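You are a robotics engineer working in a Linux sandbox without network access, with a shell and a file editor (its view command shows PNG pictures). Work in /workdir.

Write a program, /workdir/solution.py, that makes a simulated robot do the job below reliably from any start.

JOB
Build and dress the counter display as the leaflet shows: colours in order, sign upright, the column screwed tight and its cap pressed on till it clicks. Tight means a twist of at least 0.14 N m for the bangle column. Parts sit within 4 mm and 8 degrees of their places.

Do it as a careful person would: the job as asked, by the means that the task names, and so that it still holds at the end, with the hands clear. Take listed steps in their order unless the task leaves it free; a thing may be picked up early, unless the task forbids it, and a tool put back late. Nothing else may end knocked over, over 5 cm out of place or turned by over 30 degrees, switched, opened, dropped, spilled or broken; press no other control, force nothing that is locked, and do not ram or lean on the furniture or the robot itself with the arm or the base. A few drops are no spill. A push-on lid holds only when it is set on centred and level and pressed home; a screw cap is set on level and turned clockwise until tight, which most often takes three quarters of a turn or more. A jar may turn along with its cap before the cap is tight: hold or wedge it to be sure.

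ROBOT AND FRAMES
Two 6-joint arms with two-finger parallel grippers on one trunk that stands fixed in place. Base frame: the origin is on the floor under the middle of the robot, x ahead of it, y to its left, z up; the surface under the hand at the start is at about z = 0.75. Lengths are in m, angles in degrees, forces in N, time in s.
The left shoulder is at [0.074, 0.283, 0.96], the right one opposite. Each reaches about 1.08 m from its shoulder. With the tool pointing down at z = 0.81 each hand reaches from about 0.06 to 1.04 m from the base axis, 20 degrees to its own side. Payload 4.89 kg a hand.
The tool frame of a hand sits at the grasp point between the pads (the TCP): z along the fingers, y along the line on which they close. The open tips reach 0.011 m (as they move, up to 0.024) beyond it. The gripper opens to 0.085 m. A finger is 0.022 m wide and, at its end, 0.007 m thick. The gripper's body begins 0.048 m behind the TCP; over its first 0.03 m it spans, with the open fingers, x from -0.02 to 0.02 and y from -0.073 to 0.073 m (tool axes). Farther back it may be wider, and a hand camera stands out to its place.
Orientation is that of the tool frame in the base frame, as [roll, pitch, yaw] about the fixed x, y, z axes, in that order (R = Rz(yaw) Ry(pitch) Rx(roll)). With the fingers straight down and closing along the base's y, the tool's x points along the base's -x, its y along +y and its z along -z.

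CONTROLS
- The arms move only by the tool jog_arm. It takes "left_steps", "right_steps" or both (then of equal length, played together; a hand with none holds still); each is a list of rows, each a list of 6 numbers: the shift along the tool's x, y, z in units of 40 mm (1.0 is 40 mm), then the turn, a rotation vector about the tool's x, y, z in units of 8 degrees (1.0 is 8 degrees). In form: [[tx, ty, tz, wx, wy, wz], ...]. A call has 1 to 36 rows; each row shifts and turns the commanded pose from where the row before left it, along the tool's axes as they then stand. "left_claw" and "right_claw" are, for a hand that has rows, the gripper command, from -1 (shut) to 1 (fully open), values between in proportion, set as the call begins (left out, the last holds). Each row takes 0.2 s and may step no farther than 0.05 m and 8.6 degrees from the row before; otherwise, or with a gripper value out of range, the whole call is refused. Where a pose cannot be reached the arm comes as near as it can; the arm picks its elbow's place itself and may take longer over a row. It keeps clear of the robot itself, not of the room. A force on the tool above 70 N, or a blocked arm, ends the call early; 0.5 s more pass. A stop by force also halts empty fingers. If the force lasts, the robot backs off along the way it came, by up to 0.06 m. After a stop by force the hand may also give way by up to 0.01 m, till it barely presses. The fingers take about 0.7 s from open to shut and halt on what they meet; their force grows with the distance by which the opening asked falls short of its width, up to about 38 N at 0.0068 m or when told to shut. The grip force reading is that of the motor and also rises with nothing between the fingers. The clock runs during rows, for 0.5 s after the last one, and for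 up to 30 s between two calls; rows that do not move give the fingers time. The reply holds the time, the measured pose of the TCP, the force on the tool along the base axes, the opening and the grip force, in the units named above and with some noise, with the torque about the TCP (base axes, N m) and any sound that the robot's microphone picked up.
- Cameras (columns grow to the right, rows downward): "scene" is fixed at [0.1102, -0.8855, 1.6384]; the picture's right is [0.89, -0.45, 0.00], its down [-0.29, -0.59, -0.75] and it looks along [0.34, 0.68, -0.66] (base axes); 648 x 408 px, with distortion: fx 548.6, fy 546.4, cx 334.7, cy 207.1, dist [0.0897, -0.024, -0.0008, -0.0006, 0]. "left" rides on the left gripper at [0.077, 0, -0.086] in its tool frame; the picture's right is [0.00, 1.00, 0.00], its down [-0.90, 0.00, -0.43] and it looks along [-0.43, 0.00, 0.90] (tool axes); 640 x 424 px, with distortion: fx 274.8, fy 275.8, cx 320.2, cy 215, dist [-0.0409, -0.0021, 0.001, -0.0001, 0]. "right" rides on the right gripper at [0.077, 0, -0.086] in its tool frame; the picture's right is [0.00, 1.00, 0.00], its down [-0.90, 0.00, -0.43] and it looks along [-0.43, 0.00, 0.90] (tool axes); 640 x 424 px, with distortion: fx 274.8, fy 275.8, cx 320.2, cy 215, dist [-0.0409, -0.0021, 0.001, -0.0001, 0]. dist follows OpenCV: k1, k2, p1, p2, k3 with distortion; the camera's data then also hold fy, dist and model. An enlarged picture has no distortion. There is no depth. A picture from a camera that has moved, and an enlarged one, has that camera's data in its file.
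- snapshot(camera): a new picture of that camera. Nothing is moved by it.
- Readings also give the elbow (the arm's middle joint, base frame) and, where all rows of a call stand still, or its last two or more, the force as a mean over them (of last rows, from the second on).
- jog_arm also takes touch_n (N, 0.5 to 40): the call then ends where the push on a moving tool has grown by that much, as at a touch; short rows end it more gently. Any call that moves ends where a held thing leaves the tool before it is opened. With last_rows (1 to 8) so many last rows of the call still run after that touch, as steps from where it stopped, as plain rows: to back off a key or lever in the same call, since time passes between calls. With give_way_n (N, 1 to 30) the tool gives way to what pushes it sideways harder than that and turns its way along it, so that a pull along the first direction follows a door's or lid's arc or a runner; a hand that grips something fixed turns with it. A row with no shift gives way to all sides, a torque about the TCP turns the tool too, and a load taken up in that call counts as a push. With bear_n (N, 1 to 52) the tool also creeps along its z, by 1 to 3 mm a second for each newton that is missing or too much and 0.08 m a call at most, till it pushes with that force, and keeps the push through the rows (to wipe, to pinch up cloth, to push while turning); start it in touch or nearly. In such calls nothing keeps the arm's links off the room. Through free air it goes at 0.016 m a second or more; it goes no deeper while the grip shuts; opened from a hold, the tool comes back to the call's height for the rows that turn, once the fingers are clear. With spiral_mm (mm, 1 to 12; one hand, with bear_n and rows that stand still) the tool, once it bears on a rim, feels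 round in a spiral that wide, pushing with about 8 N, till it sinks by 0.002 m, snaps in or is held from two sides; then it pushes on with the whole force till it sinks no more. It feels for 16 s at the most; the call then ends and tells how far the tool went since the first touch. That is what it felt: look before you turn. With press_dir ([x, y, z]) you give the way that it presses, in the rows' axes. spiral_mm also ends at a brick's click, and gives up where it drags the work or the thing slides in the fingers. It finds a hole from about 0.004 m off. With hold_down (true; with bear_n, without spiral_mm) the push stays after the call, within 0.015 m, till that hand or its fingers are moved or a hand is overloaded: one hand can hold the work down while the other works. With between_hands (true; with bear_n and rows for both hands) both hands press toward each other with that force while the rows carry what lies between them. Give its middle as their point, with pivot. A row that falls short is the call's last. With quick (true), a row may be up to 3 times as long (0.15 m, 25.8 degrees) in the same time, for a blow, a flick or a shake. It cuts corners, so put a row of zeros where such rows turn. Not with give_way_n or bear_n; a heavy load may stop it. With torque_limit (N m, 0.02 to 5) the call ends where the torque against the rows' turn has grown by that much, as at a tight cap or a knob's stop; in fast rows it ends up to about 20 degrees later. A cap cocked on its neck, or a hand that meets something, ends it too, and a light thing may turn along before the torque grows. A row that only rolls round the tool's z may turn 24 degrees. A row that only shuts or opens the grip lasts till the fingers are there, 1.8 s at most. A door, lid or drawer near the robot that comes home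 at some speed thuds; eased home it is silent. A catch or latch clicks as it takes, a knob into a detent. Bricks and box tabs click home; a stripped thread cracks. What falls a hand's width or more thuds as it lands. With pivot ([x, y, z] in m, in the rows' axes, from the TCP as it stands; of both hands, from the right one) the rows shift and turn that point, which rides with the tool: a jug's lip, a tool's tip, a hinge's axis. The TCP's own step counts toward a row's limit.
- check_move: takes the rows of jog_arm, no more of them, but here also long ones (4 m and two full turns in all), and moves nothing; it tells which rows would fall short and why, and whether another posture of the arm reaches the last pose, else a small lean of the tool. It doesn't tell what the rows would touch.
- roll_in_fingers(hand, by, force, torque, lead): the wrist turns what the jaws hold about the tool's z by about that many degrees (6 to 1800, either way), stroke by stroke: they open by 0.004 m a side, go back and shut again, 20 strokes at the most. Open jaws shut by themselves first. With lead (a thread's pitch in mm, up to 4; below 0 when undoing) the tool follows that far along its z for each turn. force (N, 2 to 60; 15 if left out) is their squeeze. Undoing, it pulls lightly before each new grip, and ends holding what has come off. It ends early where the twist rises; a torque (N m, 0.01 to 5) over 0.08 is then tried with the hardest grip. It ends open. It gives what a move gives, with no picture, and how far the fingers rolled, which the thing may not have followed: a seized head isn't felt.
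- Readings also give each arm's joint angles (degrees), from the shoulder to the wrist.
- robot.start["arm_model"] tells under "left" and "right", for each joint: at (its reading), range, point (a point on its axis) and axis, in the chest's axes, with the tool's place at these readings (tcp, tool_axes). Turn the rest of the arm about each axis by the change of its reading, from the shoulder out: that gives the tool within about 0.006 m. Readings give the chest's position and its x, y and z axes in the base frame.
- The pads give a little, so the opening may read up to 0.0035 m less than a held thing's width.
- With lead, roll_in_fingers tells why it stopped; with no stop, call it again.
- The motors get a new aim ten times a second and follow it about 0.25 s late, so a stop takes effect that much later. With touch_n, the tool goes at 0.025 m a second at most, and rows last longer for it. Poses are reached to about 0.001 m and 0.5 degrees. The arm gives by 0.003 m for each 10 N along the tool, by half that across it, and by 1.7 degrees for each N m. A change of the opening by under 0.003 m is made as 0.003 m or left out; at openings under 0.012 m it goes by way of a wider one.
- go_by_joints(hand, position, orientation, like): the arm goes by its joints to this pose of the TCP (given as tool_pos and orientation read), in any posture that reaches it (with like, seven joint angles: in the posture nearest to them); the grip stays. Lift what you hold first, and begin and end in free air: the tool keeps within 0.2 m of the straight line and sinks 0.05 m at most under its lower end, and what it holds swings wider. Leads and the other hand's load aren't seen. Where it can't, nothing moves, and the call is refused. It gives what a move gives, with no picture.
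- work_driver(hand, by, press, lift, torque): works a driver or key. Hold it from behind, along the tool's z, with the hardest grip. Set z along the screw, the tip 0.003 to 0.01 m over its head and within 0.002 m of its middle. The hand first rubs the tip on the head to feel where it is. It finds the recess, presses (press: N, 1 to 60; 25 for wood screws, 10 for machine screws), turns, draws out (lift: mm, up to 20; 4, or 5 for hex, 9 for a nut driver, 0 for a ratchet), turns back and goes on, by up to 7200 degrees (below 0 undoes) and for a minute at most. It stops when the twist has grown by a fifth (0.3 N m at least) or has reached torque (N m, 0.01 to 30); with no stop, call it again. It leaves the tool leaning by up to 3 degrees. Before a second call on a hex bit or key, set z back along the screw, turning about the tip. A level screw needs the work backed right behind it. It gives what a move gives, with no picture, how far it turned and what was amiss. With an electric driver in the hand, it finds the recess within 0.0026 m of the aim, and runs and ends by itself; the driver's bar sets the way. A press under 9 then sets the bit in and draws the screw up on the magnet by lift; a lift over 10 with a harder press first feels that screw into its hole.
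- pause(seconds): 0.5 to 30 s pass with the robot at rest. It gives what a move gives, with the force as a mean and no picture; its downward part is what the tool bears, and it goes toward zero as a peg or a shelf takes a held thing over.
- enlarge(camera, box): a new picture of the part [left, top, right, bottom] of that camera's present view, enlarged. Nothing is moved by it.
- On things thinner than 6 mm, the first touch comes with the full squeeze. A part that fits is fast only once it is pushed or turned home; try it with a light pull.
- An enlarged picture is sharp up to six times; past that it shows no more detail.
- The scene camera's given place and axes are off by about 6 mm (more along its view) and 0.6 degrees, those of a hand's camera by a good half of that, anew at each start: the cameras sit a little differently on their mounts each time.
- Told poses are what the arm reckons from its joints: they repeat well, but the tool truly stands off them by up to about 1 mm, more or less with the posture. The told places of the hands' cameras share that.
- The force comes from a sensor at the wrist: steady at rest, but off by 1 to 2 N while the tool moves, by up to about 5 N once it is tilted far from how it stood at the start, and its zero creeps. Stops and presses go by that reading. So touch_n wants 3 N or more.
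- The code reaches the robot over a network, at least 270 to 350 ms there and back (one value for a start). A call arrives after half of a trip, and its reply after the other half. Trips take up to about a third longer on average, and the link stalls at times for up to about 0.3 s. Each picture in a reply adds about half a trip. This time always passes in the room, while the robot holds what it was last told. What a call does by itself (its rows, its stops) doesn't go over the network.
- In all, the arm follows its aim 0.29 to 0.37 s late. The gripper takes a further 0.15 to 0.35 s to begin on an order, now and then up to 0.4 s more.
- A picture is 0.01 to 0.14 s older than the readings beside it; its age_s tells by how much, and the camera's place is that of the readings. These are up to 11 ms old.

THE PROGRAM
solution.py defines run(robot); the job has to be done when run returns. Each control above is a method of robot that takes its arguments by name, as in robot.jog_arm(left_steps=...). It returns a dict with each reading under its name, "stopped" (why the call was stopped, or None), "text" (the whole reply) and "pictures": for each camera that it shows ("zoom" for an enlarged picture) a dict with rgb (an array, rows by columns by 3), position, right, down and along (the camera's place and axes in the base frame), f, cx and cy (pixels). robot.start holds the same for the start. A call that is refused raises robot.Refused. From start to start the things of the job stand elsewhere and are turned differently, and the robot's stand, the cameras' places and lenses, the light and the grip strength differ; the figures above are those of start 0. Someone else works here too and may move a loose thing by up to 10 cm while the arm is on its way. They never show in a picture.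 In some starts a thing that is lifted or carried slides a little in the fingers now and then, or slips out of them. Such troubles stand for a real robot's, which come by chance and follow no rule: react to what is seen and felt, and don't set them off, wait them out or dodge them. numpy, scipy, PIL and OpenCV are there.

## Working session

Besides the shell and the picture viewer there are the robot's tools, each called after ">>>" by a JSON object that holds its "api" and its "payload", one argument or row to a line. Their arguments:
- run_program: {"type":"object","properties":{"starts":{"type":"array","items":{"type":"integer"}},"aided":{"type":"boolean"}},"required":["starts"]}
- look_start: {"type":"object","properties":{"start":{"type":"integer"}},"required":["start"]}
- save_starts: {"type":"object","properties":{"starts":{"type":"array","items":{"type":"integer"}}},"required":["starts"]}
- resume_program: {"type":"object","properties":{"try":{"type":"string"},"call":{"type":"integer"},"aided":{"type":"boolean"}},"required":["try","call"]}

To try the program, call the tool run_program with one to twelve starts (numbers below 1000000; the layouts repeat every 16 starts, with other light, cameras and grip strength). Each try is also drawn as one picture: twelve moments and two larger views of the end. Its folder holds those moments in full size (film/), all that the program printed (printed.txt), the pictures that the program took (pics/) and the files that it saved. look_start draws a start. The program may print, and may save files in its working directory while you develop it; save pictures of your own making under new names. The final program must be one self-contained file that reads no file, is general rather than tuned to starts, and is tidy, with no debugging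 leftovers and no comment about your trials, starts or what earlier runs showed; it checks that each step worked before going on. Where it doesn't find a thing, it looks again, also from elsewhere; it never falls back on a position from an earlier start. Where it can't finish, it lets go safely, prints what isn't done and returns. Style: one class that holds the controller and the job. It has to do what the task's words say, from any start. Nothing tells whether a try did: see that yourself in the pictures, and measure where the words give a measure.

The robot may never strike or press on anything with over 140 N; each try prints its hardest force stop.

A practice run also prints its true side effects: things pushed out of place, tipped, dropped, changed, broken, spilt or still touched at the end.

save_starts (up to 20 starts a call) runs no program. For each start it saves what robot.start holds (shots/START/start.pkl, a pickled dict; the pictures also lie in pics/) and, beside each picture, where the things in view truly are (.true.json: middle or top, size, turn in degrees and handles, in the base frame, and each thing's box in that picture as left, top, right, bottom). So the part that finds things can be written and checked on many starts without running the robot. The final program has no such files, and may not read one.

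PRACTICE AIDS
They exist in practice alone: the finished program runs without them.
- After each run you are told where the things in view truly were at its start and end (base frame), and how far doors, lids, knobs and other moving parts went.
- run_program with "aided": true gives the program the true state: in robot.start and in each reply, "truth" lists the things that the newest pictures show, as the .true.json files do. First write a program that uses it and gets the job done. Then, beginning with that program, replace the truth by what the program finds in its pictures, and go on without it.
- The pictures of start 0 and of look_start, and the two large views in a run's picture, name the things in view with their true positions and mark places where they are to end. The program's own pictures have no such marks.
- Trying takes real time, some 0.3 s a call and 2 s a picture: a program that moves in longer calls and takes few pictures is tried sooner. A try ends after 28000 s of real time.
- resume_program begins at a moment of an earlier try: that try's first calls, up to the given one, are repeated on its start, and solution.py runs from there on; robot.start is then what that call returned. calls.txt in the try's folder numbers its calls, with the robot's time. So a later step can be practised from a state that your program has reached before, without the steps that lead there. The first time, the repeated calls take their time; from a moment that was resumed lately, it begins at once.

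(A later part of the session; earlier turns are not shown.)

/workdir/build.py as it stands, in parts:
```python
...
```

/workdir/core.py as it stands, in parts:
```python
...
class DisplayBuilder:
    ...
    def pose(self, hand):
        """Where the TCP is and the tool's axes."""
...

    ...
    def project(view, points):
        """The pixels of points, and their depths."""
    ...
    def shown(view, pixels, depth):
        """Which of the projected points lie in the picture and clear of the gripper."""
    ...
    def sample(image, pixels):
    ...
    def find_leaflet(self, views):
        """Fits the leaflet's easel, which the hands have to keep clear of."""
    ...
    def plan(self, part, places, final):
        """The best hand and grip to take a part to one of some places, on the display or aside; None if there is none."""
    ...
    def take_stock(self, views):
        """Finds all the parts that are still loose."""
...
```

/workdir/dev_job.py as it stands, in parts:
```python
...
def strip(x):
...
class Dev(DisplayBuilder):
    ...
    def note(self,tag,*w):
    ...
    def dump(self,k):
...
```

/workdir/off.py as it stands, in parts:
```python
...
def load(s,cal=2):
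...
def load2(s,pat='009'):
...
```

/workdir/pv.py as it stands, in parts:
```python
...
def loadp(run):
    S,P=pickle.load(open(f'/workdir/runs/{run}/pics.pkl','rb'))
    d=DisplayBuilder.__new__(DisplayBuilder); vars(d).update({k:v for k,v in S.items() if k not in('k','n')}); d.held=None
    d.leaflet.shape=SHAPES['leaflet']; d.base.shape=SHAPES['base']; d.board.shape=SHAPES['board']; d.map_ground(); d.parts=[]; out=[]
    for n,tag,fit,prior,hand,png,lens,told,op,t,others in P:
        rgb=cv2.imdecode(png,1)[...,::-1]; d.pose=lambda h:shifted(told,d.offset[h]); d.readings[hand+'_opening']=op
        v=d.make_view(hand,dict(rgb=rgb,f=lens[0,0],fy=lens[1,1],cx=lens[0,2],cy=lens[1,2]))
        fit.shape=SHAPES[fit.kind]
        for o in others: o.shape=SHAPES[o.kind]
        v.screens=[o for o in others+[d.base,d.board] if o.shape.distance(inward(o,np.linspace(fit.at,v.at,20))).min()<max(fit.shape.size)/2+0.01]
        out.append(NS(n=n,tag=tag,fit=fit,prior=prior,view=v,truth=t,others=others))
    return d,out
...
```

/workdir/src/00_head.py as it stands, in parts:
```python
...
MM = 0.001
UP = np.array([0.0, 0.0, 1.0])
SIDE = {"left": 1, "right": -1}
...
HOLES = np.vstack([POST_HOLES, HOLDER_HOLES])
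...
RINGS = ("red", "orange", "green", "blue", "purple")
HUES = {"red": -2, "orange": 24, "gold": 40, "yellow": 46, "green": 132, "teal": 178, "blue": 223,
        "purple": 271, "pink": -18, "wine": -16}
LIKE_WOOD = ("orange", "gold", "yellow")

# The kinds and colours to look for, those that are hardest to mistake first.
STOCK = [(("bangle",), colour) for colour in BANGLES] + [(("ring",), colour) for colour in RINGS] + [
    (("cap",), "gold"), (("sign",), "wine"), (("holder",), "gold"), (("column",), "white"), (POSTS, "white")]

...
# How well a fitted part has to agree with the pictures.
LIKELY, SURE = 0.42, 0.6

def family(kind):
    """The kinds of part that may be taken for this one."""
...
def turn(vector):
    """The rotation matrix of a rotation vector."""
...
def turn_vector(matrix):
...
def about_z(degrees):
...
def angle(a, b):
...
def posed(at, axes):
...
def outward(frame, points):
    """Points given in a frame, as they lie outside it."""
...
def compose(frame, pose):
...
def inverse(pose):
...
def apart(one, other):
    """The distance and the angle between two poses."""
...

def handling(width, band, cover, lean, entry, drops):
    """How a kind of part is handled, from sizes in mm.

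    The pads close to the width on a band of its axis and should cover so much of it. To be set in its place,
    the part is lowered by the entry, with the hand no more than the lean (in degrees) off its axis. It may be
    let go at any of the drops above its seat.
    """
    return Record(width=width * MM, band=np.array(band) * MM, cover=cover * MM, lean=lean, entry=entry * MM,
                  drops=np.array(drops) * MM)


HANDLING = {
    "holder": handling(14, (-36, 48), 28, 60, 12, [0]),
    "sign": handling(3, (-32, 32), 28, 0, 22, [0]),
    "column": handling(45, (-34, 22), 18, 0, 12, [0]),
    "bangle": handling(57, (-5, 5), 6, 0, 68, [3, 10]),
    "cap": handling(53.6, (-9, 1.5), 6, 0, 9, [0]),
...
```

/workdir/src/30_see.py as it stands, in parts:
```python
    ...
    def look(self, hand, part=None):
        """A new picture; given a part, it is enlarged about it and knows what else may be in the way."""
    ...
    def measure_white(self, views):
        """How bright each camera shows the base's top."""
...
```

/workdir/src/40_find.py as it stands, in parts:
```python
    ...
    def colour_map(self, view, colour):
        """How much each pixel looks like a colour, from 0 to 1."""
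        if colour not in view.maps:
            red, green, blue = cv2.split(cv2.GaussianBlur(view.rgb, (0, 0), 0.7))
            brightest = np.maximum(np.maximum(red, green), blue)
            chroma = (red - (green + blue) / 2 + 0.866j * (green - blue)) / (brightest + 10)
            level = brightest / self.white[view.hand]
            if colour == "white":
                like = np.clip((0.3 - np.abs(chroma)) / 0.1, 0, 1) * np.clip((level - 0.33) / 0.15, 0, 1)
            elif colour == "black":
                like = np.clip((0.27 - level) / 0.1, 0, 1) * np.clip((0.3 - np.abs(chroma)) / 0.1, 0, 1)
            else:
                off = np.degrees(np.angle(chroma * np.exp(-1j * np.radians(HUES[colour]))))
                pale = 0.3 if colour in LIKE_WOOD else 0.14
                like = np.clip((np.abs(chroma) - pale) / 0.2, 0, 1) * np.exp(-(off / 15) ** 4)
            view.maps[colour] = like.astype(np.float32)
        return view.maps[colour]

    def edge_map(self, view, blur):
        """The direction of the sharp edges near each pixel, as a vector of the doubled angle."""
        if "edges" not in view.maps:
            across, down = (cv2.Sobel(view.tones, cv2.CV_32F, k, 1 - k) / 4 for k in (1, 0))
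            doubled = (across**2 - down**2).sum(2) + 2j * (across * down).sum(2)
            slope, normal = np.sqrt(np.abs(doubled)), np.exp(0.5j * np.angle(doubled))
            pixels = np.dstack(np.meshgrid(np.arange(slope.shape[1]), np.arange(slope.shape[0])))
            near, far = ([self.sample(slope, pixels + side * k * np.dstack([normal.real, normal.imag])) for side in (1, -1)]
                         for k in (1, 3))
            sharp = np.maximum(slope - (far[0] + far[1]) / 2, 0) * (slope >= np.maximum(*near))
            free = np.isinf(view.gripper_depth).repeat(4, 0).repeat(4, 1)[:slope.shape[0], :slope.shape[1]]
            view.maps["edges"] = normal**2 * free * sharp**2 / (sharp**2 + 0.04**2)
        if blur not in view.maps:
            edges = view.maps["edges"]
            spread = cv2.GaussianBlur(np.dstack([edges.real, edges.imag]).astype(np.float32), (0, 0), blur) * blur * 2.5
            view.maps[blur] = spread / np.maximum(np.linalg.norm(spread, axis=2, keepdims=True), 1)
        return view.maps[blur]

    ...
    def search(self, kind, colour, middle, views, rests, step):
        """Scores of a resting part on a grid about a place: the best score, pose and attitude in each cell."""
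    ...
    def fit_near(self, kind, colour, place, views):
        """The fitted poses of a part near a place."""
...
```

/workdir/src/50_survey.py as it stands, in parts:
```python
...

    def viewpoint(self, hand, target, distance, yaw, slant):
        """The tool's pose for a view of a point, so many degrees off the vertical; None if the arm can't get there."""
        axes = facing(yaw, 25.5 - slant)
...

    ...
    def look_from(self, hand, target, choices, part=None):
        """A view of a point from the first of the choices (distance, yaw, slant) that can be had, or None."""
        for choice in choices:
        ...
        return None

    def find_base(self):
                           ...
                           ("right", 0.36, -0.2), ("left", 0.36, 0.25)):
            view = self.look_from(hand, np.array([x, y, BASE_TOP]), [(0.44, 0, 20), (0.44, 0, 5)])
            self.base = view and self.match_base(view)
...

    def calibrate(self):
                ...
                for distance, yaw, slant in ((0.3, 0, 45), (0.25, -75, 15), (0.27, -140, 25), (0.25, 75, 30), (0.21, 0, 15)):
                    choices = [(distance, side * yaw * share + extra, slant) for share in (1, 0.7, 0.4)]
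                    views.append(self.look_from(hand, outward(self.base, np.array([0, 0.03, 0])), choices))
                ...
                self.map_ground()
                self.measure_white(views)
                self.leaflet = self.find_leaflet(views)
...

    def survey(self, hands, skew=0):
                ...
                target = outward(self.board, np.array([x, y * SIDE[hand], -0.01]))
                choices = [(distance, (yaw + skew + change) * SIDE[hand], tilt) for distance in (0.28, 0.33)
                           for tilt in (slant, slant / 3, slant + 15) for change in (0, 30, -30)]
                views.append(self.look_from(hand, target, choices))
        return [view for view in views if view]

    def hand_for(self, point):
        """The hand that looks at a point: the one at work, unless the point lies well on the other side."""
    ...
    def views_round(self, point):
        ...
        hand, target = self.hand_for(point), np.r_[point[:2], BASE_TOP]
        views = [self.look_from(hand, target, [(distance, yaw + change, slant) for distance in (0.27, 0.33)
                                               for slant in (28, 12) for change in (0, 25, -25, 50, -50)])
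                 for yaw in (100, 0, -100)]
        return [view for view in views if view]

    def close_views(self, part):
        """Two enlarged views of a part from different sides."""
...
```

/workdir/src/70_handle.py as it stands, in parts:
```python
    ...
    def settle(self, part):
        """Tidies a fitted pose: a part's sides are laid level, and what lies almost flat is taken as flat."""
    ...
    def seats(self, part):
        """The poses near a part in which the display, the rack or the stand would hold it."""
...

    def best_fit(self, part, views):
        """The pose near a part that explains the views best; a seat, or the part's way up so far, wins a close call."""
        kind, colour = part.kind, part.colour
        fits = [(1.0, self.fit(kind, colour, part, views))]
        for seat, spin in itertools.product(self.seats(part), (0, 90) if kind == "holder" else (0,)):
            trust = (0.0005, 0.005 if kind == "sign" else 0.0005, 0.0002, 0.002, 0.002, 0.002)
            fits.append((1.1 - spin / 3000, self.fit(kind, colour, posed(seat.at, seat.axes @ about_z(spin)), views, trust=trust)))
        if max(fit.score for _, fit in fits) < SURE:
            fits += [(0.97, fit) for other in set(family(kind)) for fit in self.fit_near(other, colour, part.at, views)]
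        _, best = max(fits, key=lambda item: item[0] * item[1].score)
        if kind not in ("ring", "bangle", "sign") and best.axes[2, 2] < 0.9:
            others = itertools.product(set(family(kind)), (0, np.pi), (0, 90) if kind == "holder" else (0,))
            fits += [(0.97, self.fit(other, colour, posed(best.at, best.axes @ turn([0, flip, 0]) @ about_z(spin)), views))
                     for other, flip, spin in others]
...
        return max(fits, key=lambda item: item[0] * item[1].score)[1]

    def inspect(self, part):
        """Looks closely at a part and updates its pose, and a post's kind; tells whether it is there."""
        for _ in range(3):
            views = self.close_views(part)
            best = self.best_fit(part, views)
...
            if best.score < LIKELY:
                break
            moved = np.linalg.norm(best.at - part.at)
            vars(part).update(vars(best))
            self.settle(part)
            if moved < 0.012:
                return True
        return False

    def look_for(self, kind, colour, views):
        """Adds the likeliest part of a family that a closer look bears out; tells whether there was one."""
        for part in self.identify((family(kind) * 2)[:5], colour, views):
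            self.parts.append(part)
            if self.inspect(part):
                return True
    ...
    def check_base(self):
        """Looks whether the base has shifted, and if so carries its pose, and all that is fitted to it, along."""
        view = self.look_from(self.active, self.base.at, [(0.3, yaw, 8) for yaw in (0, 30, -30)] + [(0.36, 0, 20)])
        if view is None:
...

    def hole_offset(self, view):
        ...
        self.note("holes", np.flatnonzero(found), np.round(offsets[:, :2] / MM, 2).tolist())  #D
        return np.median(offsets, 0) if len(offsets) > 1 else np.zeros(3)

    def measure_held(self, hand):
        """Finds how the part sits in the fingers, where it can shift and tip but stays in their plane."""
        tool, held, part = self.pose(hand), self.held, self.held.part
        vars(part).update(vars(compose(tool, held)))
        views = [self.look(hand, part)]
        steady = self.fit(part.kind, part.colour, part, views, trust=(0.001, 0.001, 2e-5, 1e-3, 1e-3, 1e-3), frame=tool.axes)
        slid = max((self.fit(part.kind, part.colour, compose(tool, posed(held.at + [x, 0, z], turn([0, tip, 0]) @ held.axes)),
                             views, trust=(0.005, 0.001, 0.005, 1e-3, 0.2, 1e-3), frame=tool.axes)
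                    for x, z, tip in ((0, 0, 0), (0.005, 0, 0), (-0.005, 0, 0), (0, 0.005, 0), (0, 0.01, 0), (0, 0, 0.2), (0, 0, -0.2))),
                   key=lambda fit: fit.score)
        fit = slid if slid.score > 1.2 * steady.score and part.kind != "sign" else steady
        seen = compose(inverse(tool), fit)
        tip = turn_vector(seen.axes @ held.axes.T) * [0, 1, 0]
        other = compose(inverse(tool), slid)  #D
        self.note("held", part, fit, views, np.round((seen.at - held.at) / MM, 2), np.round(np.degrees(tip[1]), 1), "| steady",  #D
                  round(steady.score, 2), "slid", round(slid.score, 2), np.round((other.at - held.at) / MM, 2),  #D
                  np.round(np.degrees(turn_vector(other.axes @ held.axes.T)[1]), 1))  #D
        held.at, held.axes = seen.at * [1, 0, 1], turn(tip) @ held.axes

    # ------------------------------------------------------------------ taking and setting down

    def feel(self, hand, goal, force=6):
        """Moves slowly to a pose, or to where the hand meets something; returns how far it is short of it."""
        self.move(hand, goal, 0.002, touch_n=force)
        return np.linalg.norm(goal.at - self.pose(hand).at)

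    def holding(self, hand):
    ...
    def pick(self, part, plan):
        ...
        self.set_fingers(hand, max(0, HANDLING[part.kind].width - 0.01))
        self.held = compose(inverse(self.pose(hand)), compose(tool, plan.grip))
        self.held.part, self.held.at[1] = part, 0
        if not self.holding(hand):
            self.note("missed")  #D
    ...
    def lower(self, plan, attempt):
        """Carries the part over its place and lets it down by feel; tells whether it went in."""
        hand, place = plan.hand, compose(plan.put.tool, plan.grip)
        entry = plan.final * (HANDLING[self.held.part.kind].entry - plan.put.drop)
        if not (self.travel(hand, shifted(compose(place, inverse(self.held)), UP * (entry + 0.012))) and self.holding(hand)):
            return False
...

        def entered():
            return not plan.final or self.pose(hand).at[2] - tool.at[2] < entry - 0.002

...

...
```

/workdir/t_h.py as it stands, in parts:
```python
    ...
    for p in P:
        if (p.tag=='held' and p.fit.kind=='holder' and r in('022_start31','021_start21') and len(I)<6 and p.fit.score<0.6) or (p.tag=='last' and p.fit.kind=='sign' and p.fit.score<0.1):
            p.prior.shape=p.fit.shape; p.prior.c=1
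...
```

View /workdir/v/a.png

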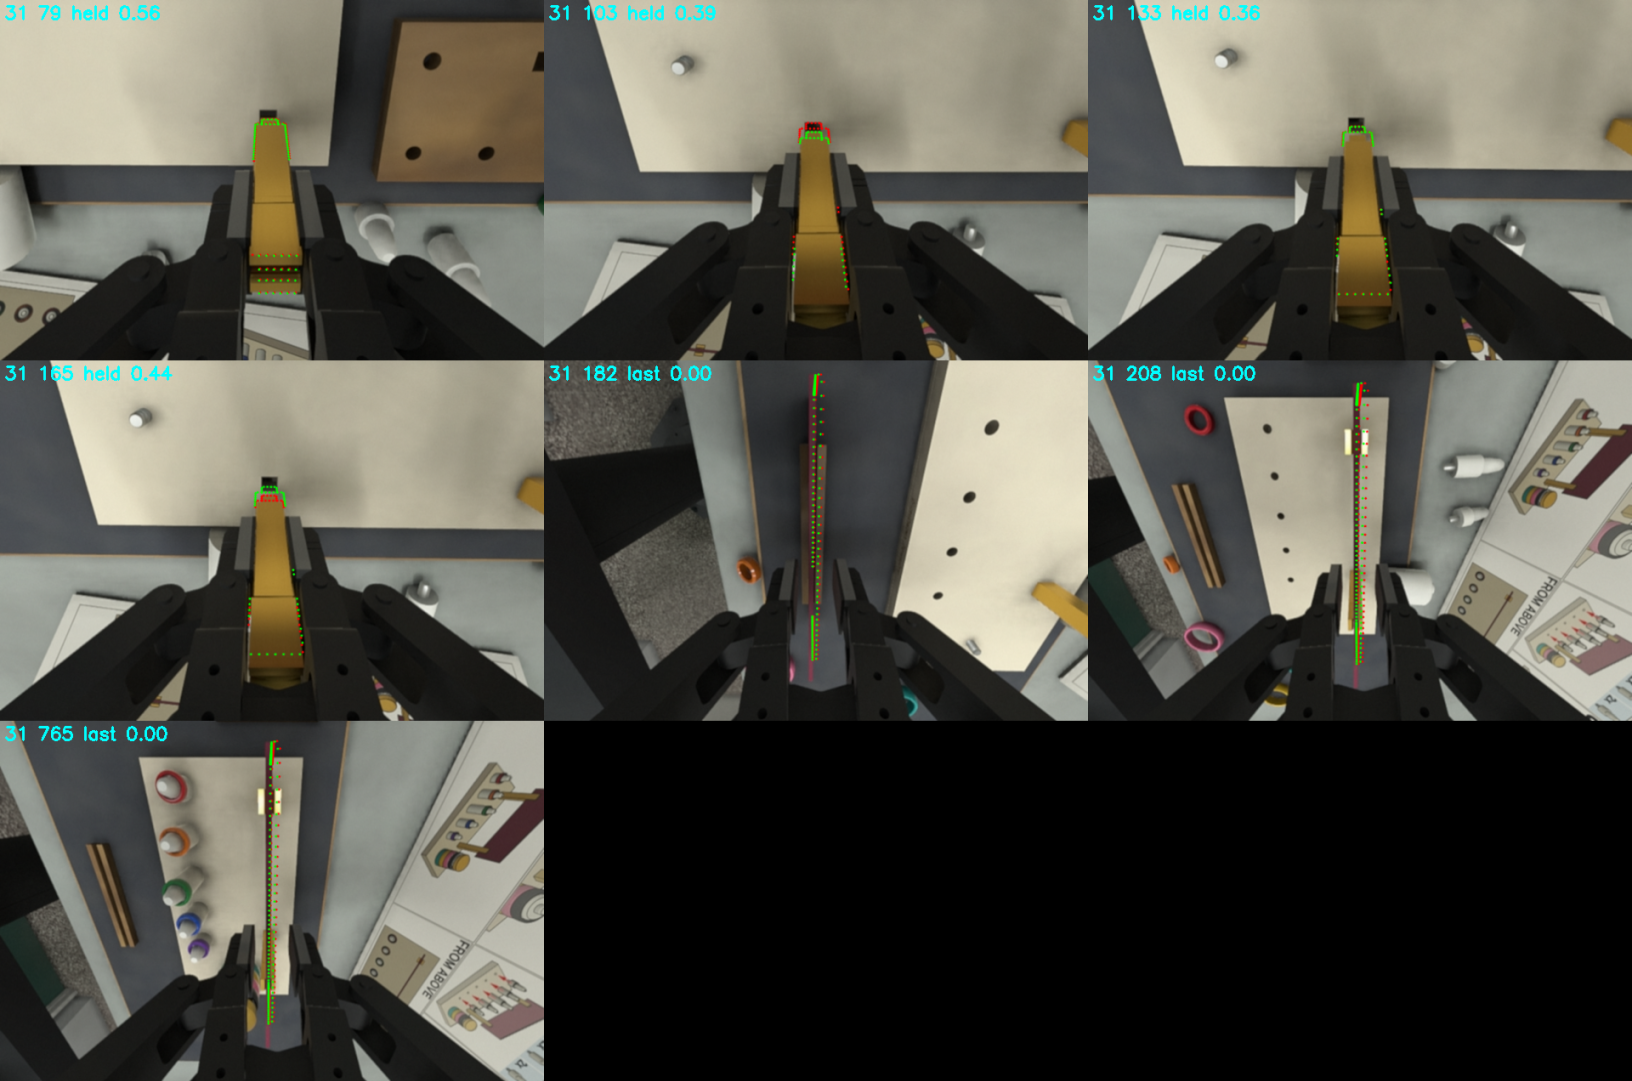

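```bash
cd /workdir && export OMP_NUM_THREADS=1 OPENBLAS_NUM_THREADS=1; grep -H '>> held' runs/019_start*/trace.txt runs/02[12]_start*/trace.txt | python3 -c "
import sys,re,numpy as np
n=0
for l in sys.stdin:
    n+=1; V=[np.array(x.split(),float) for x in re.findall(r'\[([-0-9. e]+)\]',l)]
    if max(np.abs(v).max() for v in V[:-1])>1.8: print(l[5:16],re.sub(' +',' ',l.split('>> held')[1].strip())[:150])
print(n)"
cat > t_wb.py <<'EOF'
from off import *
import json,sys
def views(run):
    S=pickle.load(open(f'runs/{run}/pics.pkl','rb'))[0]
    for f in sorted(glob.glob(f'runs/{run}/pics/*.json'))[3:14]:
        j=json.load(open(f)); h=f.split('_')[-1][:-5]
        if h in SIDE: yield h,S,j,cv2.imread(f[:-4]+'png')[...,::-1]
def ratios(c): return f'{c[1]:4.0f} r/g {c[0]/c[1]:.2f} b/g {c[2]/c[1]:.2f}'
def report(tag,d,V):
    s=tag
    for h in SIDE:
        B=[];M=[]
        for v in V:
            if v.hand!=h: continue
            for L,fr,pts in((B,d.base,HOLES+[0.02,0,0]),(M,d.board,np.array([[x,y,-0.02] for x in(-.11,.1) for y in np.arange(-.15,.16,.03)]))):
                px,dep=d.project(v,outward(fr,pts)); L+=list(d.sample(cv2.blur(v.rgb,(5,5)),[px])[0,d.shown(v,px,dep)])
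        s+=f' | {h[0]} base {ratios(np.median(B,0))} mat {ratios(np.median(M,0))}'
    print(s)
for s in range(16,24):
    d,V,T=load2(s); report(str(s),d,V[1:11])
for s in range(0,16,2):
    d,V,T=load(s); report(str(s),d,V)
from pv import loadp
for r in('022_start26','022_start27','022_start31'):
    d,P=loadp(r); report(r[-2:],d,[p.view for p in P if p.tag!='held'][:22])
EOF
python3 t_wb.py
```

```text
019_start18 holder gold s0.60 tilt0.2 err[-4.85 1.17 0.63] t0 [ 5.43 0.75 -0.9 ] 0.3 | steady 0.44 slid 0.6 [ 5.43 0.75 -0.9 ] 0.3
019_start18 sign wine s0.75 tilt6.5 err[ 1.25 -2.44 -9.18] t0 [-2.56 1.07 5.81] -6.7 | steady 0.58 slid 0.75 [-2.56 1.07 5.81] -6.7
019_start18 short post white s0.23 tilt0.7 err[ 0.78 1.02 -0.39] t1 [-1.33 0.69 2.3 ] 0.8 | steady 0.19 slid 0.23 [-1.33 0.69 2.3 ] 0.8
019_start21 sign wine s0.76 tilt0.0 err[-0.34 0.19 -2.76] t0 [ 0.22 0.12 -0. ] 0.0 | steady 0.76 slid 0.79 [ 2.18 0.02 -1.04] -1.6
019_start22 sign wine s0.70 tilt0.5 err[-0.58 0.38 -1.91] t0 [ 0. -0.21 0. ] -0.0 | steady 0.7 slid 0.81 [ 0.39 -0.5 9.38] 3.1
021_start19 tall post white s0.70 tilt3.6 err[ 0.18 -1.5 1.5 ] t0 [ 1.82 -0.02 0.78] 3.6 | steady 0.55 slid 0.7 [ 1.82 -0.02 0.78] 3.6
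021_start20 tall post white s0.55 tilt0.1 err[-1.73 -0.85 1.9 ] t1 [0.63 0.88 0. ] 0.0 | steady 0.55 slid 0.63 [-0.51 0.92 2.21] 0.1
021_start21 holder gold s0.58 tilt3.2 err[-0.36 3.19 2.66] t0 [ 3.26 0.24 -2.95] 3.2 | steady 0.47 slid 0.58 [ 3.26 0.24 -2.95] 3.2
021_start21 holder gold s0.62 tilt2.2 err[-0.61 -1.1 0.04] t3 [-4.24 0.09 2.56] -1.9 | steady 0.47 slid 0.62 [-4.24 0.09 2.56] -1.9
021_start23 holder gold s0.54 tilt0.4 err[-0.44 1.06 1.86] t0 [ 0.83 -0.1 -1.56] 0.4 | steady 0.43 slid 0.54 [ 0.83 -0.1 -1.56] 0.4
021_start23 column white s0.77 tilt2.9 None [0.21 0.1 2.74] 3.0 | steady 0.56 slid 0.77 [0.21 0.1 2.74] 3.0
022_start26 holder gold s0.60 tilt0.2 err[0.11 0.98 2.19] t0 [ 1.53 0.01 -1.8 ] 0.2 | steady 0.49 slid 0.6 [ 1.53 0.01 -1.8 ] 0.2
022_start31 holder gold s0.39 tilt0.6 err[-4.43 0.27 0.57] t0 [ 4.85 -0.12 0.4 ] 0.6 | steady 0.31 slid 0.39 [ 4.85 -0.12 0.4 ] 0.6
022_start31 holder gold s0.36 tilt0.3 err[-4.68 -0.19 0.31] t0 [ 0.14 -0.21 0. ] 0.0 | steady 0.36 slid 0.37 [ 1.25 -0.54 8.76] -0.4
022_start31 holder gold s0.44 tilt2.4 err[-0.79 0.02 -0.4 ] t0 [-3.42 -0.02 0.17] -2.5 | steady 0.34 slid 0.44 [-3.42 -0.02 0.17] -2.5
022_start31 sign wine s0.70 tilt0.5 err[ 0.68 0.72 -2.34] t1 [ 0.25 -0.27 -0. ] 0.0 | steady 0.7 slid 0.78 [ 5.79 0.06 -0.12] -3.1
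252
16 | l base  202 r/g 1.10 b/g 0.85 mat   69 r/g 1.07 b/g 1.01 | r base  157 r/g 1.10 b/g 0.84 mat   52 r/g 1.05 b/g 0.99
17 | l base  184 r/g 0.99 b/g 0.92 mat   66 r/g 0.92 b/g 1.09 | r base  180 r/g 1.03 b/g 0.90 mat   65 r/g 0.95 b/g 1.06
18 | l base  213 r/g 1.04 b/g 0.90 mat   79 r/g 0.97 b/g 1.05 | r base  211 r/g 1.03 b/g 0.90 mat   76 r/g 0.96 b/g 1.06
19 | l base  175 r/g 1.03 b/g 0.87 mat   60 r/g 0.97 b/g 1.02 | r base  186 r/g 1.05 b/g 0.86 mat   63 r/g 0.99 b/g 1.02
20 | l base  175 r/g 1.01 b/g 0.90 mat   62 r/g 0.95 b/g 1.08 | r base  192 r/g 1.02 b/g 0.89 mat   70 r/g 0.95 b/g 1.04
21 | l base  179 r/g 1.02 b/g 0.88 mat   62 r/g 0.94 b/g 1.03 | r base  197 r/g 1.04 b/g 0.87 mat   71 r/g 0.97 b/g 1.02
22 | l base  187 r/g 1.04 b/g 0.90 mat   69 r/g 0.97 b/g 1.06 | r base  216 r/g 1.04 b/g 0.87 mat   77 r/g 0.98 b/g 1.02
23 | l base  184 r/g 1.05 b/g 0.90 mat   66 r/g 0.99 b/g 1.07 | r base  196 r/g 1.08 b/g 0.90 mat   71 r/g 1.02 b/g 1.05
0 | l base  187 r/g 1.08 b/g 0.90 mat   66 r/g 1.01 b/g 1.05 | r base  197 r/g 1.06 b/g 0.88 mat   68 r/g 1.00 b/g 1.04
2 | l base  243 r/g 1.04 b/g 0.89 mat   92 r/g 0.98 b/g 1.00 | r base  228 r/g 1.01 b/g 0.89 mat   85 r/g 0.96 b/g 1.02
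4 | l base  217 r/g 1.10 b/g 0.86 mat   79 r/g 1.04 b/g 1.00 | r base  185 r/g 1.07 b/g 0.86 mat   66 r/g 1.00 b/g 1.01
6 | l base  226 r/g 1.02 b/g 0.90 mat   81 r/g 0.96 b/g 1.06 | r base  214 r/g 1.04 b/g 0.88 mat   79 r/g 0.96 b/g 1.02
8 | l base  254 r/g 1.00 b/g 0.95 mat   95 r/g 0.98 b/g 1.06 | r base  225 r/g 1.01 b/g 0.92 mat   80 r/g 0.95 b/g 1.09
10 | l base  228 r/g 1.08 b/g 0.88 mat   81 r/g 1.02 b/g 1.02 | r base  186 r/g 1.11 b/g 0.87 mat   64 r/g 1.04 b/g 1.03
12 | l base  201 r/g 1.02 b/g 0.88 mat   67 r/g 0.96 b/g 1.04 | r base  183 r/g 1.07 b/g 0.85 mat   63 r/g 1.01 b/g 0.99
14 | l base  183 r/g 1.04 b/g 0.90 mat   61 r/g 0.97 b/g 1.05 | r base  168 r/g 1.04 b/g 0.90 mat   58 r/g 0.97 b/g 1.06
26 | l base  229 r/g 1.03 b/g 0.89 mat   88 r/g 1.02 b/g 0.98 | r base  224 r/g 1.03 b/g 0.88 mat   90 r/g 0.97 b/g 0.96
27 | l base  236 r/g 1.06 b/g 0.90 mat   91 r/g 1.06 b/g 0.97 | r base  240 r/g 1.06 b/g 0.81 mat   93 r/g 1.19 b/g 0.92
numpy/_core/fromnumeric.py:3860: RuntimeWarning: Mean of empty slice.
  return _methods._mean(a, axis=axis, dtype=dtype,
numpy/_core/_methods.py:144: RuntimeWarning: invalid value encountered in scalar divide
  ret = ret.dtype.type(ret / rcount)
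Traceback (most recent call last):
  File "/workdir/t_wb.py", line 25, in <module>
    d,P=loadp(r); report(r[-2:],d,[p.view for p in P if p.tag!='held'][:22])
                  ~~~~~~^^^^^^^^^^^^^^^^^^^^^^^^^^^^^^^^^^^^^^^^^^^^^^^^^^^^
  File "/workdir/t_wb.py", line 17, in report
    s+=f' | {h[0]} base {ratios(np.median(B,0))} mat {ratios(np.median(M,0))}'
                         ~~~~~~^^^^^^^^^^^^^^^^
  File "/workdir/t_wb.py", line 8, in ratios
    def ratios(c): return f'{c[1]:4.0f} r/g {c[0]/c[1]:.2f} b/g {c[2]/c[1]:.2f}'
                             ~^^^
IndexError: invalid index to scalar variable.
```

```bash
cd /workdir && export OMP_NUM_THREADS=1 OPENBLAS_NUM_THREADS=1; cat > ed.py <<'EOF'
def sub(f,a,b):
    f='/workdir/'+f; s=open(f).read(); assert s.count(a)==1,(f,s.count(a),a); open(f,'w').write(s.replace(a,b))
def method(f,name,new):
    import re
    f='/workdir/'+f; s=open(f).read(); i=s.index(f'    def {name}(')
    m=re.search(r'\n\n    (def |@|# ---)|\n\n\n|\n*\Z',s[i:]); open(f,'w').write(s[:i]+new.strip('\n')+s[i+m.start():])
EOF
python3 - <<'EOF'
from ed import *
sub('src/00_head.py','''HUES = {"red": -2, "orange": 24, "gold": 40, "yellow": 46, "green": 132, "teal": 178, "blue": 223,
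        "purple": 271, "pink": -18, "wine": -16}''','''HUES = {"red": -2, "orange": 25, "gold": 41, "yellow": 46, "green": 134, "teal": 175, "blue": 223,
        "purple": 268, "pink": -15, "wine": -12}''')
sub('src/00_head.py','''LIKE_WOOD = ("orange", "gold", "yellow")
''','''LIKE_WOOD = ("orange", "gold", "yellow")

# The mat's red, green and blue, where the top of the base has a brightness of one.
MAT_COLOUR = np.array([0.337, 0.344, 0.358])
''')
sub('src/00_head.py','LIKELY, SURE = 0.42, 0.6','POSSIBLE, LIKELY, SURE = 0.28, 0.42, 0.6')
sub('src/00_head.py','''def handling(width, band, cover, lean, entry, drops):''','''def handling(width, band, cover, lean, entry, drops, bite=2):''')
sub('src/00_head.py','''    the part is lowered by the entry, with the hand no more than the lean (in degrees) off its axis. It may be
    let go at any of the drops above its seat.''','''    the part is lowered by the entry, with the hand no more than the lean (in degrees) off its axis; past the
    bite it has surely gone in. It may be let go at any of the drops above its seat.''')
sub('src/00_head.py','drops=np.array(drops) * MM)','drops=np.array(drops) * MM, bite=bite * MM)')
sub('src/00_head.py','handling(3, (-32, 32), 28, 0, 22, [0])','handling(3, (-32, 32), 28, 0, 22, [0], bite=16)')
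method('src/30_see.py','measure_white','''
    def balance_colours(self, views):
        """Learns from the mat how bright each camera is and what cast it has."""
        points = outward(self.board, np.array([[x, y, -0.02] for x in (-0.11, 0.1) for y in np.arange(-0.15, 0.16, 0.03)]))
        for hand in SIDE:
            colours = []
            for view in (view for view in views if view.hand == hand):
                pixels, depth = self.project(view, points)
                colours += list(self.sample(cv2.blur(view.rgb, (5, 5)), [pixels])[0, self.shown(view, pixels, depth)])
            self.white[hand] = np.float32(np.median(colours, 0) / MAT_COLOUR)
''')
sub('src/50_survey.py','self.measure_white(views)','self.balance_colours(views)')
sub('src/40_find.py','''            red, green, blue = cv2.split(cv2.GaussianBlur(view.rgb, (0, 0), 0.7))
            brightest = np.maximum(np.maximum(red, green), blue)
            chroma = (red - (green + blue) / 2 + 0.866j * (green - blue)) / (brightest + 10)
            level = brightest / self.white[view.hand]
''','''            red, green, blue = cv2.split(cv2.GaussianBlur(view.rgb, (0, 0), 0.7) / self.white[view.hand])
            level = np.maximum(np.maximum(red, green), blue)
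            chroma = (red - (green + blue) / 2 + 0.866j * (green - blue)) / (level + 0.05)
''')
sub('src/40_find.py','''view.maps["edges"] = normal**2 * free * sharp**2 / (sharp**2 + 0.04**2)''','''view.maps["edges"] = np.complex64(normal**2 * free * sharp**2 / (sharp**2 + 0.04**2))''')
sub('src/40_find.py','np.dstack([edges.real, edges.imag]).astype(np.float32)','np.dstack([edges.real, edges.imag])')
method('src/50_survey.py','close_views','''
    def close_views(self, part, skew=0):
        """Enlarged views of a part from two sides; the sign's long edges need a third, from behind."""
        hand = self.hand_for(part.at)
        sides = [np.array([40, 65, 20, 90, 125]) * side + skew for side in (1, -1)]
        sides += [np.array([-140, 140, -120, 120, 180])] * (part.kind == "sign")
        views = [self.look_from(hand, part.at, itertools.product((0.19, 0.26), (38, 25, 12), yaws), part) for yaws in sides]
        return [view for view in views if view]
''')
sub('src/50_survey.py','def viewpoint(self, hand, target, distance, yaw, slant):','def viewpoint(self, hand, target, distance, slant, yaw):')
sub('src/50_survey.py','(distance, yaw, slant) that can be had','(distance, slant, yaw) that can be had')
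sub('src/50_survey.py','[(0.44, 0, 20), (0.44, 0, 5)]','[(0.44, 20, 0), (0.44, 5, 0)]')
sub('src/50_survey.py','(distance, side * yaw * share + extra, slant)','(distance, slant, side * yaw * share + extra)')
sub('src/50_survey.py','''                choices = [(distance, (yaw + skew + change) * SIDE[hand], tilt) for distance in (0.28, 0.33)
                           for tilt in (slant, slant / 3, slant + 15) for change in (0, 30, -30)]
                views.append(self.look_from(hand, target, choices))''','''                yaws = (yaw + skew + np.array([0, 30, -30])) * SIDE[hand]
                views.append(self.look_from(hand, target, itertools.product((0.28, 0.33), (slant, slant / 3, slant + 15), yaws)))''')
sub('src/50_survey.py','''        views = [self.look_from(hand, target, [(distance, yaw + change, slant) for distance in (0.27, 0.33)
                                               for slant in (28, 12) for change in (0, 25, -25, 50, -50)])
''','''        views = [self.look_from(hand, target, itertools.product((0.27, 0.33), (28, 12), yaw + np.array([0, 25, -25, 50, -50])))
''')
sub('src/70_handle.py','[(0.3, yaw, 8) for yaw in (0, 30, -30)] + [(0.36, 0, 20)]','[(0.3, 8, yaw) for yaw in (0, 30, -30)] + [(0.36, 20, 0)]')
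method('src/70_handle.py','best_fit','''
    def best_fit(self, part, views):
        """The pose near a part that explains the views best; a seat, or the part's way up so far, wins a close call."""
        kind, colour = part.kind, part.colour
        fits = [(1.0, self.fit(kind, colour, part, views))]
        for seat, spin in itertools.product(self.seats(part), (0, 90) if kind == "holder" else (0,)):
            trust = (0.0005, 0.005 if kind == "sign" else 0.0005, 0.0002, 0.002, 0.002, 0.002)
            fits.append((1.2 - spin / 3000, self.fit(kind, colour, posed(seat.at, seat.axes @ about_z(spin)), views, trust=trust)))
        if max(weight * fit.score for weight, fit in fits) < SURE:
            fits += [(0.97, fit) for other in set(family(kind)) for fit in self.fit_near(other, colour, part.at, views)]
            fits += [(0.97, self.fit(kind, colour, compose(part, posed(UP * rise, turn([tip, 0, 0]))), views))
                     for rise in (0, 0.006, 0.012) for tip in (-0.15, 0, 0.15)]
        _, best = max(fits, key=lambda item: item[0] * item[1].score)
        if kind not in ("ring", "bangle", "sign") and best.axes[2, 2] < 0.9:
            others = itertools.product(set(family(kind)), (0, np.pi), (0, 90) if kind == "holder" else (0,))
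            fits += [(0.97, self.fit(other, colour, posed(best.at, best.axes @ turn([0, flip, 0]) @ about_z(spin)), views))
                     for other, flip, spin in others]
        self.note("fits", [round(float(weight * fit.score), 2) for weight, fit in fits])  #D
        return max(fits, key=lambda item: item[0] * item[1].score)[1]
''')
method('src/70_handle.py','inspect','''
    def inspect(self, part):
        """Looks closely at a part, in doubt from more sides, and updates its pose and kind; tells whether it is there."""
        for _ in range(3):
            views = self.close_views(part)
            best = self.best_fit(part, views)
            if POSSIBLE / 2 < best.score < LIKELY:
                views += self.close_views(part, 45)
                best = self.best_fit(part, views)
            self.note("inspect", part, best, views)  #D
            seated = any(np.linalg.norm(seat.at - best.at) < 0.002 for seat in self.seats(best))
            if best.score < (POSSIBLE if seated else LIKELY):
                break
            moved = np.linalg.norm(best.at - part.at)
            vars(part).update(vars(best))
            self.settle(part)
            if moved < 0.012:
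                return True
        return False
''')
sub('src/70_handle.py','return np.median(offsets, 0) if len(offsets) > 1 else np.zeros(3)','return np.median([*offsets, np.zeros(3)], 0)')
method('src/70_handle.py','measure_held','''
    def measure_held(self, hand):
        """Finds how the part sits in the fingers, where it can shift and tip but stays in their plane.

        The pose in which it was gripped is favoured, and poses with which it did not go in are doubted.
        """
        tool, held, part = self.pose(hand), self.held, self.held.part
        vars(part).update(vars(compose(tool, held)))
        views = [self.look(hand, part)]
        guesses = [(1.45, held.gripped, (0.001, 0.001, 2e-5, 1e-3, 1e-3, 1e-3))]
        for x, z, tip in ((0, 0, 0), (5, 0, 0), (-5, 0, 0), (0, 5, 0), (0, 10, 0), (0, 0, 0.2), (0, 0, -0.2)) * (part.kind != "sign"):
            guess = posed(held.gripped.at + np.array([x, 0, z]) * MM, turn([0, tip, 0]) @ held.gripped.axes)
            guesses.append((1.0, guess, (0.005, 0.001, 0.005, 1e-3, 0.2, 1e-3)))
        fits = []
        for weight, guess, trust in guesses:
            fit = self.fit(part.kind, part.colour, compose(tool, guess), views, trust=trust, frame=tool.axes)
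            seen = compose(inverse(tool), fit)
            seen = posed(seen.at * [1, 0, 1], turn(turn_vector(seen.axes @ guess.axes.T) * [0, 1, 0]) @ guess.axes)
            doubts = sum(distance < 0.002 and degrees < 3 for distance, degrees in (apart(seen, tried) for tried in held.tried))
            fits.append((weight * fit.score * 0.75**doubts, seen))
        _, seen = max(fits, key=lambda item: item[0])
        fit = self.fit(part.kind, part.colour, compose(tool, seen), views, trust=[1e-5] * 6)  #D
        self.note("held", part, fit, views, np.round((seen.at - held.gripped.at) / MM, 2), round(apart(seen, held.gripped)[1], 1), np.round([f[0] for f in fits], 2))  #D
        vars(held).update(vars(seen))
        held.tried.append(seen)
''')
sub('src/70_handle.py','''        self.held = compose(inverse(self.pose(hand)), compose(tool, plan.grip))
        self.held.part, self.held.at[1] = part, 0
''','''        grip = compose(inverse(self.pose(hand)), compose(tool, plan.grip))
        grip.at[1] = 0
        self.held = Record(**vars(grip), part=part, gripped=grip, tried=[])
''')
sub('src/70_handle.py','''        hand, place = plan.hand, compose(plan.put.tool, plan.grip)
        entry = plan.final * (HANDLING[self.held.part.kind].entry - plan.put.drop)
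''','''        hand, how, place = plan.hand, HANDLING[self.held.part.kind], compose(plan.put.tool, plan.grip)
        entry = plan.final * (how.entry - plan.put.drop)
''')
sub('src/70_handle.py','< entry - 0.002','< entry - how.bite')
import re
s=open('off.py').read().replace('measure_white','balance_colours'); open('off.py','w').write(s)
EOF
python3 build.py dev_job fresh VERBOSE=False; cat t_id.py t_re.py mkstate.py; grep -n "look_from\|viewpoint" src/*.py | cut -c1-170
```

```text
from off import *
import sys
W=[('holder','gold')]*2+[('sign','wine'),('column','white'),('cap','gold')]+[('bangle',c) for c in BANGLES]+[(k,'white') for k in POSTS]+[('ring',c) for c in RINGS]
N={'holder':'sign holder','sign':'display sign','ring':'resin ring','bangle':'small resin bangle'}
for s in map(int,sys.argv[1:]):
    d,V,T=load2(s); V=V[1:31]; t0=time.time(); d.leaflet=d.find_leaflet(V)
    F=[]; o=[]; d.fits=[]
    for w in [(['bangle'],c) for c in BANGLES]+[(['ring'],c) for c in RINGS]+[(['cap'],'gold'),(['sign'],'wine'),(['holder']*2,'gold'),(['column'],'white'),(POSTS,'white')]: F+=d.identify(w,V,F)
    for f in F:
        c=[t for t in T if t['name']==N.get(f.kind,f.kind.replace(' ',' ring '))]; e=[np.linalg.norm(f.at-t['centre'])*1e3 for t in c]
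        tilt=angle(f.axes[:,2],UP); tag=(f.kind[0]+'P' if 'post' in f.kind else f.colour[:3] if f.kind in('ring','bangle') else f.kind[:3])+f'{f.score:.2f}'[1:]
        if e:
            t=c[np.argmin(e)]; dt=min(abs(tilt-t['tilt']),abs(180-tilt-t['tilt']) if f.kind in('ring','bangle','sign') else 999)
            if (min(e)>2.5 or dt>8) and not(f.colour=='black' and min(e)>40): tag+=f'(!{min(e):.1f}mm,{dt:.0f})'
        o.append(tag)
    rest=sorted([f for f in d.fits if all(d.gap(f,g)>-0.0015 for g in F)],key=lambda f:-f.score)[:2]
    print(s,f'{time.time()-t0:.0f}s',len(F),round(d.leaflet.at[1]-d.base.at[1],2),*o,'| next',[(f.kind,round(float(f.score),2)) for f in rest],flush=True)
    pickle.dump([(f.kind,f.colour,f.at,f.axes,f.score) for f in F+[NS(kind='leaflet',colour='white',score=1,at=d.leaflet.at,axes=d.leaflet.axes)]],open(f'v/found{s}.pkl','wb'))
from pv import *
import itertools,collections
for run in sys.argv[1:]:
    d,P=loadp(run); d.steps=leaflet_steps(); log=[]; d.note=lambda *w:log.append(w[1]); k=0
    for n,G in itertools.groupby(P,lambda p:(p.n,p.tag)):
        G=list(G); p=G[0]; V=[g.view for g in G]; f=p.fit; q=p.prior; q.shape=SHAPES[getattr(q,"kind",f.kind)]
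        if p.tag=='inspect' and f.kind=='sign':
            k+=f.kind=='holder'; d.parts=p.others
            g=d.best_fit(q,V); print(run[-2:],n[0],f.kind,f'old s{f.score:.2f} t{angle(f.axes[:,2],UP):.0f} new {g.kind if g.kind!=f.kind else ""} s{g.score:.2f} t{angle(g.axes[:,2],UP):.1f} turned{apart(f,g)[1]:.0f}',p.truth and np.round((g.at-p.truth['centre'])*1e3,1),log[-1][:13])
# embed controller states (calibration + parts) for dev runs
from off import *
S={}
for s in range(16,24):
    d,V,T=load2(s); F=pickle.load(open(f'v/found{s}.pkl','rb'))
    S[tuple(d.robot.start['left_tool_pos'])+tuple(d.robot.start['right_tool_pos'])]=dict(s=s,mount=d.mount,offset=d.offset,white=d.white,base=posed(d.base.at,d.base.axes),board=posed(d.base.at,d.base.axes),leaflet=NS(at=F[-1][2],axes=F[-1][3]),
      parts=[NS(kind=k,colour=c,at=at,axes=ax,score=sc,placed=False) for k,c,at,ax,sc in F[:-1]])
pickle.dump(S,open('states.pkl','wb')); print(S.keys())
src/50_survey.py:4:    def viewpoint(self, hand, target, distance, slant, yaw):
src/50_survey.py:16:    def look_from(self, hand, target, choices, part=None):
src/50_survey.py:19:            pose = self.viewpoint(hand, target, *choice)
src/50_survey.py:28:            view = self.look_from(hand, np.array([x, y, BASE_TOP]), [(0.44, 20, 0), (0.44, 5, 0)])
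src/50_survey.py:44:                    views.append(self.look_from(hand, outward(self.base, np.array([0, 0.03, 0])), choices))
src/50_survey.py:66:                views.append(self.look_from(hand, target, itertools.product((0.28, 0.33), (slant, slant / 3, slant + 15), yaws)))
src/50_survey.py:76:        views = [self.look_from(hand, target, itertools.product((0.27, 0.33), (28, 12), yaw + np.array([0, 25, -25, 50, -50])))
src/50_survey.py:85:        views = [self.look_from(hand, part.at, itertools.product((0.19, 0.26), (38, 25, 12), yaws), part) for yaws in sides]
src/70_handle.py:106:        view = self.look_from(self.active, self.base.at, [(0.3, 8, yaw) for yaw in (0, 30, -30)] + [(0.36, 20, 0)])
```

```bash
cd /workdir && export OMP_NUM_THREADS=1 OPENBLAS_NUM_THREADS=1; cat > t_id.py <<'EOF'
from off import *
import sys,resource
N={'holder':'sign holder','sign':'display sign','ring':'resin ring','bangle':'small resin bangle'}
for s in map(int,sys.argv[1:]):
    d,V,T=load2(s); V=V[1:31]; t0=time.time(); d.leaflet=d.find_leaflet(V); o=[]
    d.take_stock(V); F=d.parts
    for f in F:
        c=[t for t in T if t['name']==N.get(f.kind,f.kind.replace(' ',' ring '))]; e=[np.linalg.norm(f.at-t['centre'])*1e3 for t in c]
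        tilt=angle(f.axes[:,2],UP); tag=(f.kind[0]+'P' if 'post' in f.kind else f.colour[:3] if f.kind in('ring','bangle') else f.kind[:3])+f'{f.score:.2f}'[1:]
        if e:
            t=c[np.argmin(e)]; dt=min(abs(tilt-t['tilt']),abs(180-tilt-t['tilt']) if f.kind in('ring','bangle','sign') else 999)
            if (min(e)>2.5 or dt>8) and not(f.colour=='black' and min(e)>40): tag+=f'(!{min(e):.1f}mm,{dt:.0f})'
        o.append(tag)
    print(s,f'{time.time()-t0:.0f}s',resource.getrusage(0).ru_maxrss//1024,'MB',len(F),*o,flush=True)
    pickle.dump([(f.kind,f.colour,f.at,f.axes,f.score) for f in F+[NS(kind='leaflet',colour='white',score=1,at=d.leaflet.at,axes=d.leaflet.axes)]],open(f'v/found{s}.pkl','wb'))
EOF
(python3 t_id.py 16 17 18 19 > v/id1.txt 2>&1 &  python3 t_id.py 20 21 22 23 > v/id2.txt 2>&1; wait); cat v/id1.txt v/id2.txt; free -m | head -2
```

```text
16 88s 1040 MB 19 tea.70 yel.63 pin.59 bla.53 red.40 ora.68 gre.38 blu.54 pur.39 cap.62 sig.68 hol.48 hol.48 col.65 tP.69 sP.68 mP.60 sP.60 mP.55
17 83s 1272 MB 19 tea.68 yel.65 pin.72 bla.59 red.65 ora.54 gre.49 blu.66 pur.66 cap.63 sig.69 hol.45 hol.45 col.74 tP.61 sP.60 sP.59 mP.56 mP.53
18 82s 1285 MB 19 tea.71 yel.69 pin.72 bla.53 red.34(!1.4mm,8) ora.63 gre.41 blu.41 pur.63 cap.65 sig.67 hol.44 hol.41 col.75 sP.62 tP.61 sP.55 mP.55 mP.44
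19 85s 1300 MB 19 tea.55 yel.62 pin.63 bla.44 red.42(!2.6mm,6) ora.50 gre.46 blu.41 pur.49 cap.58 sig.65 hol.45 hol.43 col.70 sP.56 sP.54 mP.53 mP.47 tP.44
20 88s 1058 MB 19 tea.61 yel.68 pin.72 bla.54 red.48 ora.58 gre.44 blu.63 pur.43 cap.57 sig.66 hol.41 hol.41 col.71 sP.58 mP.56 sP.52 mP.49 tP.48
21 84s 1286 MB 19 tea.61 yel.78 pin.74 bla.59 red.45 ora.56 gre.42 blu.42 pur.63 cap.72 sig.65 hol.45 hol.44 col.69 tP.68 sP.61 mP.60 mP.55 sP.47
22 78s 1286 MB 19 tea.68 yel.65 pin.66 bla.54 red.56 ora.52 gre.68 blu.55 pur.47 cap.66 sig.63 hol.46 hol.43 col.77 sP.66 mP.64 sP.54 mP.54 tP.47
23 87s 1286 MB 19 tea.60 yel.63 pin.56 bla.40 red.56 ora.59 gre.47 blu.43 pur.40 cap.58 sig.63 hol.42 hol.41 col.66 sP.62 mP.59 tP.51 sP.49 mP.49
               total        used        free      shared  buff/cache   available
Mem:            3984         356        3475          13         378        3627
```

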